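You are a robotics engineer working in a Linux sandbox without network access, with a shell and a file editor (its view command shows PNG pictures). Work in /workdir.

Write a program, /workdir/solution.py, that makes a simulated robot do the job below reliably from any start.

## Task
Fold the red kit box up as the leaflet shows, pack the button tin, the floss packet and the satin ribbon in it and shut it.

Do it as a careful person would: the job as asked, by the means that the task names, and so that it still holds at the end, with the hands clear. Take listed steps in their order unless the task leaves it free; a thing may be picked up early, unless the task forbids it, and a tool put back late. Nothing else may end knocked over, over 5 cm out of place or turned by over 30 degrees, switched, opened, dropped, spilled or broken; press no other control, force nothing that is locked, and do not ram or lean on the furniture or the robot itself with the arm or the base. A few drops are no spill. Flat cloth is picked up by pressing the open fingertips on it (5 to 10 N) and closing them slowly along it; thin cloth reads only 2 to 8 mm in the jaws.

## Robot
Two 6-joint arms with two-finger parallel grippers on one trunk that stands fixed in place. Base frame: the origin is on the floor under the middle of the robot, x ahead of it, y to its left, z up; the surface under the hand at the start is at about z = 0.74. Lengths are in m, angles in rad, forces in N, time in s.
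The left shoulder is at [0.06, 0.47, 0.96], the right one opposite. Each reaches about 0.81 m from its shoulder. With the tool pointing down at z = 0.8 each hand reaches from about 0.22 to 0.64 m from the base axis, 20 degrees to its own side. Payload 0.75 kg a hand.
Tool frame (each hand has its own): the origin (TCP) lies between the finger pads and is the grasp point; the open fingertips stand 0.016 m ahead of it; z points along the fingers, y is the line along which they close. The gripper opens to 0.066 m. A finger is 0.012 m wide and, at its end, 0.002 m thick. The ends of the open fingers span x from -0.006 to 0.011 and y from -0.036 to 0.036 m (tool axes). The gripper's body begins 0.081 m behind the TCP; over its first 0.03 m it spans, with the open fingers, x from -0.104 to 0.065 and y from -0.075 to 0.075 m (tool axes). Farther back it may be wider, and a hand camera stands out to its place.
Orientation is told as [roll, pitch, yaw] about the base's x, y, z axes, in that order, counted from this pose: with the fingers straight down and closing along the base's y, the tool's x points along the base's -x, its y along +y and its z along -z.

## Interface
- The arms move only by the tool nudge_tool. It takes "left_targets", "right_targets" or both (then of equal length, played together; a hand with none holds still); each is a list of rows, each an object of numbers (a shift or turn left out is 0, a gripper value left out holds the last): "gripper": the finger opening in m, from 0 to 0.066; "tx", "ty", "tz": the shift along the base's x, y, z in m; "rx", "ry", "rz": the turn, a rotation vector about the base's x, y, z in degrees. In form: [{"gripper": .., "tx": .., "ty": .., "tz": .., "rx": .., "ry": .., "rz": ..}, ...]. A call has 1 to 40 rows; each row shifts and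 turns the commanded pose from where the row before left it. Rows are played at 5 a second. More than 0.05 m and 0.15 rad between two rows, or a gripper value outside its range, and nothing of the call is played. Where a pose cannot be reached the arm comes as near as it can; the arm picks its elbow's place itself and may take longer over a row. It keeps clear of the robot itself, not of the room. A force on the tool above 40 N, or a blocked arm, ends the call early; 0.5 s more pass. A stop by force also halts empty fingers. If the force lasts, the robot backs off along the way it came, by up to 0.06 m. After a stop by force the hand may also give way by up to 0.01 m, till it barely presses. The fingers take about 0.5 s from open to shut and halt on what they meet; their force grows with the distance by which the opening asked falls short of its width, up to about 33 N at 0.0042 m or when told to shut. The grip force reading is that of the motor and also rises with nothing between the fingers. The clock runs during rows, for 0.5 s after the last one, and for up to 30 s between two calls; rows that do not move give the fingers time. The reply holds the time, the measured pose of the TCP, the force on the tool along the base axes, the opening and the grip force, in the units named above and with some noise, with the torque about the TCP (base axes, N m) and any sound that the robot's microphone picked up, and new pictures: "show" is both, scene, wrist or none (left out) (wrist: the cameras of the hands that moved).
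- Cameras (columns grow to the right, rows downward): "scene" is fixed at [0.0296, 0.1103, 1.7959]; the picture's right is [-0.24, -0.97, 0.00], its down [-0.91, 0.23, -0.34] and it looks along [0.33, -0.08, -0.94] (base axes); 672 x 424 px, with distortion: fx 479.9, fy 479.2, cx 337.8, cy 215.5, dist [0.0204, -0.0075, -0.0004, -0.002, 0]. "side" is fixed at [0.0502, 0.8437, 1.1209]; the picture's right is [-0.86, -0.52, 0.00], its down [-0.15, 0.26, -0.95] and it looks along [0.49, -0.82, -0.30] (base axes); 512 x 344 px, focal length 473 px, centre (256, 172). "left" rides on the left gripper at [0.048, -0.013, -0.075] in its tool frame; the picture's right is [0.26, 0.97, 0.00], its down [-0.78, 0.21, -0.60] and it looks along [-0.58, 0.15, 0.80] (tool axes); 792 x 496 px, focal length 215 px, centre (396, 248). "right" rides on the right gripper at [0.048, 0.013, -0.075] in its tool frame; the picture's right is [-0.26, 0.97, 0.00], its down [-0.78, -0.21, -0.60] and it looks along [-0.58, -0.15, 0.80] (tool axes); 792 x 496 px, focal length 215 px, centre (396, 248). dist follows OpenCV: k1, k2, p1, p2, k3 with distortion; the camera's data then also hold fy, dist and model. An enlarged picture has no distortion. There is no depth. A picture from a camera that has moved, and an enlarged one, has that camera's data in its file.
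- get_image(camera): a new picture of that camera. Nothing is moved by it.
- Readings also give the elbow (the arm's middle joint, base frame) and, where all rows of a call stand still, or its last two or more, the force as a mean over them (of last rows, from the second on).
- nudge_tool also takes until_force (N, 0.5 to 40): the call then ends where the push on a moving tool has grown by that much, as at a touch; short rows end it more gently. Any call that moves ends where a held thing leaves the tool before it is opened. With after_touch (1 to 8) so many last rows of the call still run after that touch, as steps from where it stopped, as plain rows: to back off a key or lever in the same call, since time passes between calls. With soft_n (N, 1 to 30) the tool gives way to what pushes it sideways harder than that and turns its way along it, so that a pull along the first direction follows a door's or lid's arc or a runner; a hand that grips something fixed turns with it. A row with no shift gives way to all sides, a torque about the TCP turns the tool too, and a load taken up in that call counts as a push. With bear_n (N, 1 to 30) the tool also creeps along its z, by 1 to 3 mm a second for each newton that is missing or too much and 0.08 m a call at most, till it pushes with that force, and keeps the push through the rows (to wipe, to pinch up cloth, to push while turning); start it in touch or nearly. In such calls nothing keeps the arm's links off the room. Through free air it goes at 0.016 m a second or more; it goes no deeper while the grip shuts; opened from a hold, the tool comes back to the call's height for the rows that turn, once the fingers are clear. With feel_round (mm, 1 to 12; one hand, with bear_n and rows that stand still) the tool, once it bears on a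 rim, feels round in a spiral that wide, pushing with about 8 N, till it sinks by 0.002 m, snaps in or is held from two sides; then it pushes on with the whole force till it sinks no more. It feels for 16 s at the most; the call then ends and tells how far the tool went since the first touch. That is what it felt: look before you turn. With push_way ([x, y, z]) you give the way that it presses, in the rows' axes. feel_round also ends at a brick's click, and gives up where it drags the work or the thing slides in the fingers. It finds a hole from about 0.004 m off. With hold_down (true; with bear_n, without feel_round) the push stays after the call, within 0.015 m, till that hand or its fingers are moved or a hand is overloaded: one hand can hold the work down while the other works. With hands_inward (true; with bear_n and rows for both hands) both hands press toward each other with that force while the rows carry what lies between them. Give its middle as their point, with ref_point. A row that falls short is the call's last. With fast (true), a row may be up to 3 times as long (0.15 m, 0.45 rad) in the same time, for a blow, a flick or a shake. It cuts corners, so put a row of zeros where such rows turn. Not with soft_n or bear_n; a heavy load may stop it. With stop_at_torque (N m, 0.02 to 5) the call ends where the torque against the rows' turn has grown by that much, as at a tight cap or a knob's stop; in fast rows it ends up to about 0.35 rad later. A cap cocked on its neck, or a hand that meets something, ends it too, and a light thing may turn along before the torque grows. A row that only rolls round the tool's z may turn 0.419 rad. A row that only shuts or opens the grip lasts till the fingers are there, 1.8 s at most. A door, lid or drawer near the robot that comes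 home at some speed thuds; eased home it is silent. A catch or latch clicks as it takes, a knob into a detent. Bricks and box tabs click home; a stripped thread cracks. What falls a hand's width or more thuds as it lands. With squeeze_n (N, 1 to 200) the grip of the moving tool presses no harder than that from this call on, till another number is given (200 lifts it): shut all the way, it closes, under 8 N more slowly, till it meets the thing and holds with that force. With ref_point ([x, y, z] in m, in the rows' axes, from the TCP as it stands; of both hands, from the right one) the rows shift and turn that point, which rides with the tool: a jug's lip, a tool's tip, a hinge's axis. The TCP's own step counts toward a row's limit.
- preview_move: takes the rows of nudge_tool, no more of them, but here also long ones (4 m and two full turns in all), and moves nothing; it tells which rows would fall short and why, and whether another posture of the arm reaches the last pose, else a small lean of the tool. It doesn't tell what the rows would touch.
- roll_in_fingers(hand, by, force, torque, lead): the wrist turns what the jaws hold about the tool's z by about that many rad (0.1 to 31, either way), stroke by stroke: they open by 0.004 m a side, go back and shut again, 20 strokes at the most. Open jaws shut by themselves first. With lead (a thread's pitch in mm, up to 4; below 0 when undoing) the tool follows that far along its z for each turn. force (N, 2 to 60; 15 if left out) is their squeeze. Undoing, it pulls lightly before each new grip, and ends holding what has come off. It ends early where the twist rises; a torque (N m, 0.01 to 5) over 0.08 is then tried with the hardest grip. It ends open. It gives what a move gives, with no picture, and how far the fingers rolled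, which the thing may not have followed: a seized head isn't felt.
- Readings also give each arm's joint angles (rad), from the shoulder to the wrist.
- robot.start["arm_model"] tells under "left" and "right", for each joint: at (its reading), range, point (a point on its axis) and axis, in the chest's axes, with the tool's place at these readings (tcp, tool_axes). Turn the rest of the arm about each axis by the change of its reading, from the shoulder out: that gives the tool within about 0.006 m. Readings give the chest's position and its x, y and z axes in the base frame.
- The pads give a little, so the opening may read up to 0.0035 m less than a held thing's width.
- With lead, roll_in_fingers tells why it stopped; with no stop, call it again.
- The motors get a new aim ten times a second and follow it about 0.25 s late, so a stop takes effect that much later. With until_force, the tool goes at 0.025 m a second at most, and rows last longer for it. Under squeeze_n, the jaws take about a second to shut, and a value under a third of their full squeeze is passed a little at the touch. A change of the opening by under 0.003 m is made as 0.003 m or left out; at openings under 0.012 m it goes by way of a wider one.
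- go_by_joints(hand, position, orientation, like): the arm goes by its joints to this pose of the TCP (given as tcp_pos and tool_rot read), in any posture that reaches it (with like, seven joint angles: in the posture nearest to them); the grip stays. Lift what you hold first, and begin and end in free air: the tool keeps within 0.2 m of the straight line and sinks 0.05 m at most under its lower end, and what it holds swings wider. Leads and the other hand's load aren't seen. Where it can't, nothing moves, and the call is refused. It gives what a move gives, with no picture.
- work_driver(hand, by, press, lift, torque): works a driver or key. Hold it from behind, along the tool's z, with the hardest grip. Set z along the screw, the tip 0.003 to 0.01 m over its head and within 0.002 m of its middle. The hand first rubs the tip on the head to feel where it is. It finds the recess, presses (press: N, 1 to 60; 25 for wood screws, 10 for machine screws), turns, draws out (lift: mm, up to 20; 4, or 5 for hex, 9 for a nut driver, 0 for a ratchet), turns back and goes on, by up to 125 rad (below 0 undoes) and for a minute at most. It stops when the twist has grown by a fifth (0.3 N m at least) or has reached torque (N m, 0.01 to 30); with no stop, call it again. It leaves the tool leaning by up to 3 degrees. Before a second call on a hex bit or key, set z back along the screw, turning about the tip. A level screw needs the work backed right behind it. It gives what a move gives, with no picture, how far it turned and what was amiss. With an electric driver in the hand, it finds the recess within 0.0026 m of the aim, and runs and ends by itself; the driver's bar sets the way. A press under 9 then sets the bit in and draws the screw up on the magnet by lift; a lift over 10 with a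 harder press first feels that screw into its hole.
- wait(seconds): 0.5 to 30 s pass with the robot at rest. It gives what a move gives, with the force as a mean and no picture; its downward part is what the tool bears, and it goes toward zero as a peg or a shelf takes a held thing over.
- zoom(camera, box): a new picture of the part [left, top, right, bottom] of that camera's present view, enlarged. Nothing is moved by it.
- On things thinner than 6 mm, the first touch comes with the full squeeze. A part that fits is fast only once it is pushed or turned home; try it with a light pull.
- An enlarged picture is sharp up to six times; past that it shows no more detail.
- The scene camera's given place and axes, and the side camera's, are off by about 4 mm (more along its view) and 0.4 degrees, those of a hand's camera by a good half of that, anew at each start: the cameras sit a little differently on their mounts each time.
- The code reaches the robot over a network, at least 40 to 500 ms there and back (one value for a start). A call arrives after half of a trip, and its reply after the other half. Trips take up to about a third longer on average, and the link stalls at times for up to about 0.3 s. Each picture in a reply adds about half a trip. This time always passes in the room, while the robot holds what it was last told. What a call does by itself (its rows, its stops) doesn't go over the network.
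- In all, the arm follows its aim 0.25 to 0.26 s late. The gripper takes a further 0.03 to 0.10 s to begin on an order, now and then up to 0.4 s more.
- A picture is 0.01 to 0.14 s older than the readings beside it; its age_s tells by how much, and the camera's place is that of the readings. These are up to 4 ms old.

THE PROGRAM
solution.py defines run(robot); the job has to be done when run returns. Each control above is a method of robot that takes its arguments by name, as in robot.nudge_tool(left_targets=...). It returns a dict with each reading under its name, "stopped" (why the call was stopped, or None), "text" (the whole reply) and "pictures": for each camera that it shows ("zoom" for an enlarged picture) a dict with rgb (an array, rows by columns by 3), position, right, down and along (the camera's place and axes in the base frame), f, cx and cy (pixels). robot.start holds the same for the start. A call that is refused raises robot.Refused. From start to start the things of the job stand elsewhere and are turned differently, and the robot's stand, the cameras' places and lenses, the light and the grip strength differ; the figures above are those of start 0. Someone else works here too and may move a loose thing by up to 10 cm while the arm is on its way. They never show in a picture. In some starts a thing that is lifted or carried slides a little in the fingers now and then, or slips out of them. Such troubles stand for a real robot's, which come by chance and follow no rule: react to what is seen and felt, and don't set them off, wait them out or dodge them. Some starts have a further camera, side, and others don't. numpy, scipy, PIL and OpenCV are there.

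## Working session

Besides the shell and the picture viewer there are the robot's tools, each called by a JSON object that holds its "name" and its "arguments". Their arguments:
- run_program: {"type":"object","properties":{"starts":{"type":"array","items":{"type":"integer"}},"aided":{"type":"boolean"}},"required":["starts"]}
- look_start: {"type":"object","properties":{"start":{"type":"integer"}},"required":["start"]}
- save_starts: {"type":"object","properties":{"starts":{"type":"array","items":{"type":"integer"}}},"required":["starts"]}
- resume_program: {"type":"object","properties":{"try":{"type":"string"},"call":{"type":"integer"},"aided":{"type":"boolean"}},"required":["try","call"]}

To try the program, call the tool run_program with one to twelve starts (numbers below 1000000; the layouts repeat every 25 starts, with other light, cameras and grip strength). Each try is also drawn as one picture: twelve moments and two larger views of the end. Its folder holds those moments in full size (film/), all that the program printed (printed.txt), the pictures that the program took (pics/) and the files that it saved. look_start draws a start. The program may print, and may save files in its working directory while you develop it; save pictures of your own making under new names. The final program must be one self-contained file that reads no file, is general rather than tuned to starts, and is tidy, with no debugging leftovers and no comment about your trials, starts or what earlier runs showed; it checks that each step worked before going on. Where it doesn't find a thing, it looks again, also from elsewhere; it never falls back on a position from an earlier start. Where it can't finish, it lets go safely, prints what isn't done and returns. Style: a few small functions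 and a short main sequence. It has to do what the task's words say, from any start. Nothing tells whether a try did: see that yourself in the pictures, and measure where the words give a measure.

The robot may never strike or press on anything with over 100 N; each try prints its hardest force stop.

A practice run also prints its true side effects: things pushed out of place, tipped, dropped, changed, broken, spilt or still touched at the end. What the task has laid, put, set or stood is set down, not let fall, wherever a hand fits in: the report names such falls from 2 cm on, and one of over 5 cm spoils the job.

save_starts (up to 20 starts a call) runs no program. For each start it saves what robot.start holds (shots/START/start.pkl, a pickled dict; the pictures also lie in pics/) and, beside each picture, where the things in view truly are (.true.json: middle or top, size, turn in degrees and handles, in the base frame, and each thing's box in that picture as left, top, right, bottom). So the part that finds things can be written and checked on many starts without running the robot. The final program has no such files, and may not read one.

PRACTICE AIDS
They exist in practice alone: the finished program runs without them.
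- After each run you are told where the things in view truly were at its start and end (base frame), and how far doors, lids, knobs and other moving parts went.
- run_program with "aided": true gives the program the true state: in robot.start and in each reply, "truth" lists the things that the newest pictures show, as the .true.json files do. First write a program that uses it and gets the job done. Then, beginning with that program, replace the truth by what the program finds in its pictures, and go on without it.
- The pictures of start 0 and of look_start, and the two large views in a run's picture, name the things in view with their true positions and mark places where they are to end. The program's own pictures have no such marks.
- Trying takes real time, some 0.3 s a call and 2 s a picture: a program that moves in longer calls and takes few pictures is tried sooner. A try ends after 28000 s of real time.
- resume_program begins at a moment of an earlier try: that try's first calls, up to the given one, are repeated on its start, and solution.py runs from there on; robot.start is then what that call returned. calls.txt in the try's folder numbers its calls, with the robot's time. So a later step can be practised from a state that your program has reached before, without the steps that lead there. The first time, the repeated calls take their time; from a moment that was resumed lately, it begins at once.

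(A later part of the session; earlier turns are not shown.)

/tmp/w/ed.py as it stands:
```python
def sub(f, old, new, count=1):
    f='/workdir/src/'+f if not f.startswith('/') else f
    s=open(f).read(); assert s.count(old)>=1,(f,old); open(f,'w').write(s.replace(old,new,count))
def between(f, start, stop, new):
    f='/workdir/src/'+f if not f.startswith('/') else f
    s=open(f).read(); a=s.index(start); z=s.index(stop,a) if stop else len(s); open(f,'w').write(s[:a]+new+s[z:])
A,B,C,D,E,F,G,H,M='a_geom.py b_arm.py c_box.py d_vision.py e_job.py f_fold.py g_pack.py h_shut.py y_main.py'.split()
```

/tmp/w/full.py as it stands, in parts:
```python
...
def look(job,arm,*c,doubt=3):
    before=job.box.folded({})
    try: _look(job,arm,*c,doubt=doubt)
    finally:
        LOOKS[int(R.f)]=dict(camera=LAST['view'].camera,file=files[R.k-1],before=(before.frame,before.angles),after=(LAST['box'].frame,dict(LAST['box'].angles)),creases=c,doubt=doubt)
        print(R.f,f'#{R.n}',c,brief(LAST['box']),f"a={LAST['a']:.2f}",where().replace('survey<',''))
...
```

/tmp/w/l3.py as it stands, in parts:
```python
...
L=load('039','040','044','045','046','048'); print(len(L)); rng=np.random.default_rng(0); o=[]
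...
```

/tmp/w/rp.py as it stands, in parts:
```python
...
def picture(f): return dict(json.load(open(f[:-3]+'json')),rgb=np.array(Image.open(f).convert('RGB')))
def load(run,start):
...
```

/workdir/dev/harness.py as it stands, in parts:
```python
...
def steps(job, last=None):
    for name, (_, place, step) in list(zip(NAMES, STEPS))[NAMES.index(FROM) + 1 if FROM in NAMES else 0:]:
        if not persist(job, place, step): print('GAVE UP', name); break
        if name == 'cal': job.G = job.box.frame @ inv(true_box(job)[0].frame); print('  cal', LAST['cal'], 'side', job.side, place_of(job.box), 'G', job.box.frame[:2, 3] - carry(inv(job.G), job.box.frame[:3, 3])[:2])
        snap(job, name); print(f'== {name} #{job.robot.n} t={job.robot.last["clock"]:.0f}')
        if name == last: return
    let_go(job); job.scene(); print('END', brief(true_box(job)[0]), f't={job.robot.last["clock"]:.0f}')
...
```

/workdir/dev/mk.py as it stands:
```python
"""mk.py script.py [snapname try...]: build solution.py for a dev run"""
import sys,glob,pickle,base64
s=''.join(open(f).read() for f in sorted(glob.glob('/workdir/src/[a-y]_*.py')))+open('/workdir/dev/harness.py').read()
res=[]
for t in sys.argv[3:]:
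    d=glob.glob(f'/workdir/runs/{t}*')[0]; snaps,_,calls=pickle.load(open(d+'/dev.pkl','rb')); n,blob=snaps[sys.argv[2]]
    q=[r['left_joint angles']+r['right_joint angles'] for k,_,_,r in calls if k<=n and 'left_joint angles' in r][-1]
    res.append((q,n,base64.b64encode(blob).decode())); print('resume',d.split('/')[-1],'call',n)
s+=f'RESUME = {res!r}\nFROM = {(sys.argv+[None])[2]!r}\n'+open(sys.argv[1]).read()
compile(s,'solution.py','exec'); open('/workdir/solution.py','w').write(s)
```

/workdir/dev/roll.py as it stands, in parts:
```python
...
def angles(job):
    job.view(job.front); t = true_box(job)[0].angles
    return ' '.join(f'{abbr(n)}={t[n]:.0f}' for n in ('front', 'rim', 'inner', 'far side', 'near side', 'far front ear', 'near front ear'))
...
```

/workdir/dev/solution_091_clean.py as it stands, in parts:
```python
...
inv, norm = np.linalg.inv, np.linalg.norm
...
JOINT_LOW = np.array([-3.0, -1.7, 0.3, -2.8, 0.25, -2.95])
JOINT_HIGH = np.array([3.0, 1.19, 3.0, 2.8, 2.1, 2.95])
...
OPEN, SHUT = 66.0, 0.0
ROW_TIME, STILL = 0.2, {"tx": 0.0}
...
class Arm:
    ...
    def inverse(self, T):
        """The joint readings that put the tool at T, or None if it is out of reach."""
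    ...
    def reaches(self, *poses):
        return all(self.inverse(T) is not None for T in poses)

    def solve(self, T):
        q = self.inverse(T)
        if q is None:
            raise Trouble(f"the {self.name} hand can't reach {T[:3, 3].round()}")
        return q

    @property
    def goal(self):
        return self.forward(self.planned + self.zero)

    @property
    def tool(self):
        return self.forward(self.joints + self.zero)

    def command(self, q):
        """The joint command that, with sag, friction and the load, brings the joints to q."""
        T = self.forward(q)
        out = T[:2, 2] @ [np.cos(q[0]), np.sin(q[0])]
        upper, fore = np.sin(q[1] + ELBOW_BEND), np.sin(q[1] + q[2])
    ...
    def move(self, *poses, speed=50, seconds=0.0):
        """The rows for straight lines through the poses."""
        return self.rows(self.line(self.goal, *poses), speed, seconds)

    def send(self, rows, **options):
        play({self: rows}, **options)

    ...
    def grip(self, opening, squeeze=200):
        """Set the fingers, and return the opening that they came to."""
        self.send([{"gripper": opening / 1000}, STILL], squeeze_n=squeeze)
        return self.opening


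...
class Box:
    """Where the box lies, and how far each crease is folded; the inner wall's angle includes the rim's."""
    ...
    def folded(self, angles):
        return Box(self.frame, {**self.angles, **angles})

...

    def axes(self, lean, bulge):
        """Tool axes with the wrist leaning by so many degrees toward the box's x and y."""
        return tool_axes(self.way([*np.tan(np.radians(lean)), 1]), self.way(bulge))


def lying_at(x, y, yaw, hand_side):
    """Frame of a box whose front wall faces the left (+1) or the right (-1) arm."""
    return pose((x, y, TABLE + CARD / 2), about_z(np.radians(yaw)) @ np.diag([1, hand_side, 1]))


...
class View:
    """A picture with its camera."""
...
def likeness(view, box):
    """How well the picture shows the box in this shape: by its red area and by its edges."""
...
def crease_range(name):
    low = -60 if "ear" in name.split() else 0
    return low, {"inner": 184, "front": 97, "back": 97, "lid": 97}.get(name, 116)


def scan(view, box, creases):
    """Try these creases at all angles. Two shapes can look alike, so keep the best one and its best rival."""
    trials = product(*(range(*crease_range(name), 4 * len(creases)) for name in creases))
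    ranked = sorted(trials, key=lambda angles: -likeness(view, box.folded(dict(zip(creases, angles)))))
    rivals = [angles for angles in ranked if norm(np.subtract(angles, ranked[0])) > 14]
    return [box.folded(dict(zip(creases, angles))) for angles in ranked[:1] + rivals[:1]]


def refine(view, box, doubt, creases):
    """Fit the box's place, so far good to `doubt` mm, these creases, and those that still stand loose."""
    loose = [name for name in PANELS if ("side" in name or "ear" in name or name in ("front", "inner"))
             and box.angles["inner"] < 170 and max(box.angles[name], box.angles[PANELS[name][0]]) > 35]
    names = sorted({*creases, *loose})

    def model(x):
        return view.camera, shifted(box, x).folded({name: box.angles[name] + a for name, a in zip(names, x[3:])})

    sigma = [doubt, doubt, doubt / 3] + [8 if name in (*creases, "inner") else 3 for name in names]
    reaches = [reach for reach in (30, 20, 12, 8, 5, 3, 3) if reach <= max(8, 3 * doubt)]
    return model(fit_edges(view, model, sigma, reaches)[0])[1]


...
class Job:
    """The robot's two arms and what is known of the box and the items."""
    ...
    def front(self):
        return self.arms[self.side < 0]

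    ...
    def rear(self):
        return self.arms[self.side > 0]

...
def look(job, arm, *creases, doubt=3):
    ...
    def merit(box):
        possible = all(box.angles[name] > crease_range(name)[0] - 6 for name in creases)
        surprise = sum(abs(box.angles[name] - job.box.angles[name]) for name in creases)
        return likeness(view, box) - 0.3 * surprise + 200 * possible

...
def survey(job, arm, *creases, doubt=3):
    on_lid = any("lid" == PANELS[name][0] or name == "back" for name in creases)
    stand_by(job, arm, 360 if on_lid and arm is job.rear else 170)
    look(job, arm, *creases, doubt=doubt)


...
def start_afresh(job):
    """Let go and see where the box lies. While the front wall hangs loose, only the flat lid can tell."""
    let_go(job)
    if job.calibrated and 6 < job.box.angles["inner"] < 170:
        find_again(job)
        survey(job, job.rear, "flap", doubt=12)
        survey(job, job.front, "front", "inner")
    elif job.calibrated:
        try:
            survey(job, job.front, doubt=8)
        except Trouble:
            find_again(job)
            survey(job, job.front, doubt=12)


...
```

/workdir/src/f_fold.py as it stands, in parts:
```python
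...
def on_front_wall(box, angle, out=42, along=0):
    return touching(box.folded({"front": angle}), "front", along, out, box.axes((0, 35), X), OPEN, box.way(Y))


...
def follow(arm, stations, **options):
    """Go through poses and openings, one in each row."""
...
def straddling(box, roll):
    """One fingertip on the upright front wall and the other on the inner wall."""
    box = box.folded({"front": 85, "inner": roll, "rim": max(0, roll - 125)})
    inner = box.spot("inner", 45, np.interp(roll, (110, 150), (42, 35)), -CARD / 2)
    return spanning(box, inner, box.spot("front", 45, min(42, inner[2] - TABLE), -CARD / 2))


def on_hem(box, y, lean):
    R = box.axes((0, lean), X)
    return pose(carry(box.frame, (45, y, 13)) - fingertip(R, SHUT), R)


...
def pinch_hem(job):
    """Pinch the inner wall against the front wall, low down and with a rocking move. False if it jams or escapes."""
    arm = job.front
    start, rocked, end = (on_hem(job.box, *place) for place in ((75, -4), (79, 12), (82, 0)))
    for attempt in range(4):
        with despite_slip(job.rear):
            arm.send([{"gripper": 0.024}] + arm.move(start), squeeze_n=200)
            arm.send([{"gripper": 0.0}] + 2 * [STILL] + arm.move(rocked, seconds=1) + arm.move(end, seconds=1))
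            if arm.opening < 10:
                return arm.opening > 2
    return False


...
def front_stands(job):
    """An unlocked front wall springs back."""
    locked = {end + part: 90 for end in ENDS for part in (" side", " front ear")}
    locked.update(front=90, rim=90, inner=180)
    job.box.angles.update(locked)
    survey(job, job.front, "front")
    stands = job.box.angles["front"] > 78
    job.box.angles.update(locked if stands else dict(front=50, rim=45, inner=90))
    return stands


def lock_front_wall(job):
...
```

```bash
cd /workdir; grep -n -A16 'def fold_inner' dev/src_079/f_fold.py; grep -n inner dev/src_079/y_main.py; cat > /tmp/w/lf2.py <<'E'
import glob,pickle,sys
name=sys.argv[1]
for r in sys.argv[2:]:
  o=[]
  for d in sorted(glob.glob(f'/workdir/runs/{r}*/dev.pkl')):
    snaps,looks,calls=pickle.load(open(d,'rb')); C={c[0]:c for c in calls}
    o.append(','.join(f"{L['true'][1][name]:.1f}" for L in looks if L['creases']==(name,) and L['n']-2 in C and C[L['n']-2][1]=='nudge_tool' and len(C[L['n']-2][2].get(L['arm']+'_targets',[]))==5))
  if any(o): print(r,' | '.join(o))
E
python3 /tmp/w/lf2.py inner 062 064 066 067 070 076 077 084 085 086 087 088 089 090; python3 /tmp/w/lf2.py "near side" 089 090;  python3 /tmp/w/lf2.py "flap" 067 070 090
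```

```text
11:    ("crease the inner wall", (391, -25), crease_inner_wall),
064 0.2,1.6,21.3 | 0.1,0.0,0.0,1.4,23.8 | 1.4,22.8 | 0.0,0.0,0.0,2.3,22.3 | 0.1,0.0,0.0,0.6,24.7 | 0.0,0.0,9.8 | 0.1,0.0,0.0,0.2,0.1,0.0,2.1,23.4 | 0.1,0.0,0.0,0.5,14.3 | 0.1,0.3,0.0,2.4,23.8 | 0.4,10.2 | 0.0,0.0,0.0,1.6,25.5 | 0.4,10.1
067 0.2,0.3,0.0,0.4,10.8 | 0.2,0.3,0.0,2.2,22.2 | 0.1,0.0,0.0,0.5,12.2 | 0.0,1.1,21.6 | 0.1,0.3,0.0,0.8,23.7 | 2.3,23.9 | 0.1,0.0,0.0,1.2,24.0 | 0.1,0.0,0.0,1.1,23.7 | 0.2,0.3,0.0,0.4,10.2 | 0.0,0.0,0.0,0.0,0.0,0.0,0.6,25.6 | 2.1,22.0 | 0.6,10.8
070 0.8,23.0 | 1.7,23.4 | 0.1,0.0,0.0,0.8,24.2 | 0.1,0.0,0.0,0.5,12.6 | 0.1,1.5,20.0 | 0.0,0.0,0.0,1.2,24.6
086 0.3,0.3,0.0,1.8,22.8 | 0.2,0.5,1.8,18.5 | 0.1,0.1,0.0,1.5,24.1 | 0.1,0.0,0.1,0.4,14.0 | 0.1,0.0,0.1,0.9,22.1 | 2.4,22.3 | 1.8,22.3 | 0.0,2.0,20.4
087 0.0,0.0,0.0,1.2,21.9 | 0.1,0.1,0.1,0.7,23.5 | 0.0,0.0,0.0,0.8,24.5 | 0.1,0.0,0.0,0.0,0.0,0.0,0.3,0.6,3.6,16.5 | 0.1,0.0,0.0,1.2,22.1 | 0.0,0.0,0.0,0.7,11.0
088 1.7,23.5 | 0.0,0.1,0.0,0.4,0.4,1.8,16.8 | 1.6,23.5 | 0.1,0.0,0.0,1.9,23.8 | 0.7,23.6 | 1.8,22.5 | 0.0,0.0,0.0,0.7,23.8 | 0.8,23.8
089 0.0,0.0,0.0,2.2,21.9 | 0.2,0.3,0.0,0.6,26.1 | 0.1,0.0,0.0,0.7,24.5 | 0.2,0.1,0.0,0.0,0.0,0.1,2.0,22.6 | 0.0,0.2,0.0,1.7,24.2 | 0.0,0.0,0.0,0.3,13.8 | 0.0,0.0,0.0,1.0,22.7 | 0.1,0.0,0.1,0.0,0.0,0.0,0.4,0.7,2.3,16.1
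090 0.0,0.0,0.0,0.8,23.3 | 0.2,0.3,0.0,0.7,15.9 | 0.1,0.0,0.0,1.1,23.3 | 0.1,0.2,0.0,1.9,24.5 | 0.1,0.0,0.0,0.3,13.0 | 0.1,0.0,0.0,0.3,1.7,20.7,21.9 | 0.1,0.0,0.0,0.8,23.5 | 0.0,0.0,0.0,2.0,23.1
089 7.4 | 9.1 | 8.7 | 7.9 | 10.0 | 7.7 | 8.6 | 8.4
090 7.8 | 9.2 | 7.2 | 7.7 | 8.0 | 8.6 | 8.5 | 0.2,0.0,8.6
067 18.5 | 16.0 | 28.8 | 31.0 | 17.4 | 25.5 | 26.5 | 20.5 | 0.0,27.8 | 18.1 | 0.6,0.0,0.0,0.0,-0.0,0.1,0.1,0.1,0.1,-0.0,0.3,5.1,25.9 | 13.5
070 0.2,12.1 | 0.2,28.2 | 14.7 | 12.5 | 0.2,9.4 | 10.1
```

```bash
cd /workdir; python3 - <<'E'
exec(open('/tmp/w/ed.py').read())
between(D,'def scan(view','def refine(','''def can_rest(box, creases):
    """Whether these creases can stay as they are. The inner wall springs back unless the front wall stands."""
    strained = "inner" in creases and box.angles["inner"] > 122 and box.angles["front"] < 78
    return not strained and all(box.angles[name] > crease_range(name)[0] - 6 for name in creases)


def scan(view, box, creases):
    """Try these creases at all angles. Two shapes can look alike, so keep the best one and its best rival."""
    trials = product(*(range(*crease_range(name), 4 * len(creases)) for name in creases))
    shapes = {angles: box.folded(dict(zip(creases, angles))) for angles in trials}
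    possible = [angles for angles, shape in shapes.items() if can_rest(shape, creases)]
    ranked = sorted(possible, key=lambda angles: -likeness(view, shapes[angles]))
    rivals = [angles for angles in ranked if norm(np.subtract(angles, ranked[0])) > 14]
    return [shapes[angles] for angles in ranked[:1] + rivals[:1]]


''')
sub(E,'''        possible = all(box.angles[name] > crease_range(name)[0] - 6 for name in creases)
''','')
sub(E,'200 * possible','200 * can_rest(box, creases)')
sub(F,'''    survey(job, job.front, "front")
    stands = job.box.angles["front"] > 78
''','''    try:
        survey(job, job.front, "front")
        stands = job.box.angles["front"] > 78
    except Trouble:
        stands = False
''')
sub(F,'''    start, rocked, end = (on_hem(job.box, *place) for place in ((75, -4), (79, 12), (82, 0)))
''','''    closing = [(on_hem(job.box, y, -4), opening) for y, opening in np.linspace((75, 24), (81, SHUT), 5)]
    rocked, end = on_hem(job.box, 79, 12), on_hem(job.box, 82, 0)
''')
sub(F,'''            arm.send([{"gripper": 0.024}] + arm.move(start), squeeze_n=200)
            arm.send([{"gripper": 0.0}] + 2 * [STILL] + arm.move(rocked, seconds=1) + arm.move(end, seconds=1))
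''','''            arm.grip(24)
            follow(arm, closing)
            arm.send(arm.move(rocked, seconds=1) + arm.move(end, seconds=1))
''')
E
cat > /tmp/w/t7.py <<'E'
exec(open('/tmp/w/rp.py').read())
class R: start=pickle.load(open('/workdir/shots/0/start.pkl','rb'))
job=Job(R)
for y in (-39,-32,-25,-18,-11):
    print(y,*[ (lambda ok:f'{ok[0]}..{ok[-1]}' if ok else '-')([a for a in range(0,173,4) if job.arms[0].reaches(straddling(Box(lying_at(x,y,0,1)),a)[0])]) for x in (380,391,402)])
# stored looks with the inner wall scanned, with the new rule
for s in range(187,211):
    LL=pickle.load(open(f'/tmp/w/looks_{"091" if s<199 else "092"}_{s}.pkl','rb'))[0]; o=[]
    for n,L in LL.items():
        if 'inner' in L['creases'] and L['before'][1]['inner']>20:
            v=View(picture(L['file'])); v.camera=L['camera']; job.box=Box(*L['before']); job.view=lambda arm:v
            look(job,None,*L['creases'],doubt=L['doubt']); o.append(f"{L['after'][1]['inner']:.0f}>{job.box.angles['inner']:.0f}")
    print(s,*o,end='; ')
E
python3 /tmp/w/t7.py
```

```text
-39 8..172 8..172 8..172
-32 8..172 8..172 8..172
-25 8..172 8..172 8..172
-18 8..172 8..172 8..172
-11 8..172 8..172 8..172
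187 15>15 76>76; 188 21>21 76>76; 189 15>15 76>76; 190 19>19 76>76; 191 22>22 78>78; 192 20>20 74>74; 193 24>24 78>78; 194 19>19 79>79; 195 12>12 76>76; 196 21>21 78>78; 197 23>23 77>77; 198 17>17 76>76; 199 20>20 77>77; 200 21>21 76>76; 201 20>20 76>76; 202 18>18 76>76; 203 15>15 77>77; 204 10>10 74>74; 205 -4>-4 76>78; 206 23>23 79>79; 207 23>23 166>85; 208 20>20 78>78; 209 23>23 77>77; 210 21>21 78>78; 
```

```bash
cd /workdir; cat > /tmp/w/t8.py <<'E'
exec(open('/tmp/w/rp.py').read())
np.set_printoptions(precision=3)
class R: start=pickle.load(open('/workdir/shots/0/start.pkl','rb'))
job=Job(R); a=job.arms[0]
ZS={s:pickle.load(open(f'/tmp/w/looks_{"091" if s<199 else "092"}_{s}.pkl','rb'))[2] for s in range(187,211)}
print(ZS[207][0][0]); Zs=np.array([z[k][0] for z in ZS.values() for k in (0,1)]); print(Zs.min(0),Zs.max(0),Zs.std(0))
a.zero=ZS[207][0][0]; JOINT_LOW0=JOINT_LOW.copy(); JOINT_LOW[:]=-9; JOINT_HIGH[:]=9
for x,y in ((391,-25),(397,-26),(399,-11),(380,-25),(405,-39)):
    b=Box(lying_at(x,y,-1,1))
    for t,T in [('wall80',on_front_wall(b,80)),('wall85',on_front_wall(b,85,along=45))]+[(k,straddling(b,k)[0]) for k in (50,60,76,90,120,172)]:
        print((x,y),t,T[:3,3].round(),a.inverse(T))
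E
python3 /tmp/w/t8.py | head -30
```

```text
[-0.036  0.001  0.004  0.056 -0.033 -0.002]
[-0.04  -0.005 -0.012 -0.098 -0.052 -0.087] [0.039 0.01  0.009 0.096 0.061 0.08 ] [0.017 0.003 0.004 0.043 0.024 0.034]
(391, -25) wall80 [394.  50. 814.] [-0.701  0.619  1.639 -0.892  0.653 -0.084]
(391, -25) wall85 [439.  46. 815.] [-0.646  0.717  1.443 -0.809  0.753 -0.147]
(391, -25) 50 [440.  62. 814.] [-0.522  0.74   1.648 -1.564  0.845  0.639]
(391, -25) 60 [439.  59. 813.] [-0.559  0.716  1.603 -1.345  0.763  0.412]
(391, -25) 76 [439.  53. 810.] [-0.624  0.712  1.489 -0.899  0.733 -0.042]
(391, -25) 90 [439.  49. 807.] [-0.686  0.749  1.344 -0.521  0.837 -0.417]
(391, -25) 120 [439.  45. 797.] [-0.81   0.981  0.853 -0.045  1.347 -0.83 ]
(391, -25) 172 [439.  55. 779.] [-0.809  1.006  0.87  -0.011  1.34  -0.838]
(397, -26) wall80 [400.  49. 814.] [-0.694  0.632  1.613 -0.879  0.666 -0.094]
(397, -26) wall85 [445.  45. 815.] [-0.64   0.732  1.413 -0.799  0.767 -0.157]
(397, -26) 50 [446.  61. 814.] [-0.517  0.753  1.62  -1.546  0.849  0.619]
(397, -26) 60 [445.  58. 813.] [-0.553  0.729  1.574 -1.326  0.771  0.392]
(397, -26) 76 [445.  52. 810.] [-0.618  0.726  1.46  -0.886  0.747 -0.054]
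(397, -26) 90 [445.  48. 807.] [-0.68   0.765  1.313 -0.516  0.854 -0.42 ]
(397, -26) 120 [445.  44. 797.] [-0.804  1.006  0.803 -0.045  1.372 -0.823]
(397, -26) 172 [445.  54. 779.] [-0.802  1.03   0.822 -0.011  1.364 -0.831]
(399, -11) wall80 [402.  64. 814.] [-0.666  0.611  1.655 -0.902  0.668 -0.044]
(399, -11) wall85 [447.  60. 815.] [-0.614  0.71   1.456 -0.818  0.767 -0.111]
(399, -11) 50 [448.  76. 814.] [-0.486  0.74   1.65  -1.54   0.869  0.643]
(399, -11) 60 [447.  73. 813.] [-0.524  0.714  1.607 -1.331  0.786  0.426]
(399, -11) 76 [447.  67. 810.] [-0.591  0.706  1.5   -0.904  0.75  -0.009]
(399, -11) 90 [447.  63. 807.] [-0.655  0.739  1.362 -0.532  0.842 -0.379]
(399, -11) 120 [447.  59. 797.] [-0.783  0.956  0.902 -0.044  1.323 -0.803]
(399, -11) 172 [447.  69. 779.] [-0.782  0.982  0.918 -0.009  1.315 -0.813]
(380, -25) wall80 [383.  50. 814.] [-0.717  0.598  1.679 -0.911  0.631 -0.073]
(380, -25) wall85 [428.  46. 815.] [-0.66   0.693  1.49  -0.826  0.728 -0.135]
(380, -25) 50 [429.  62. 814.] [-0.535  0.72   1.694 -1.597  0.835  0.673]
(380, -25) 60 [428.  59. 813.] [-0.572  0.694  1.648 -1.377  0.747  0.443]
```

```bash
cd /workdir; python3 - <<'E'
exec(open('/tmp/w/ed.py').read())
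sub(M,'''    if job.calibrated and 6 < job.box.angles["inner"] < 170:
''','''    if job.calibrated and job.box.front_hangs_loose:
''')
sub(C,'''    def axes(self, lean''','''    @property
    def front_hangs_loose(self):
        return self.angles["rim"] < 90 and max(self.angles[name] for name in ("front", "rim", "inner")) > 6

    def axes(self, lean''')
E
cat > dev/pinch.py <<'E'
_pinch_hem = pinch_hem
def pinch_hem(job):
    k = len(job.robot.calls)
    try: ok = _pinch_hem(job); print('  pinch', ok); return ok
    finally:
        B = inv(job.box.frame)[:3, :3]
        for n, _, kw, r in job.robot.calls[k - 1:]:
            print('  pinch', n, 'F', (B @ r[job.front.name + '_wrist_force']).round(), 'H', (B @ r[job.rear.name + '_wrist_force']).round(), round(1000 * r[job.front.name + '_gripper_width'], 1))
def script(job): steps(job, 'lock')
E
python3 dev/mk.py dev/pinch.py
```

```text
(no output)
```

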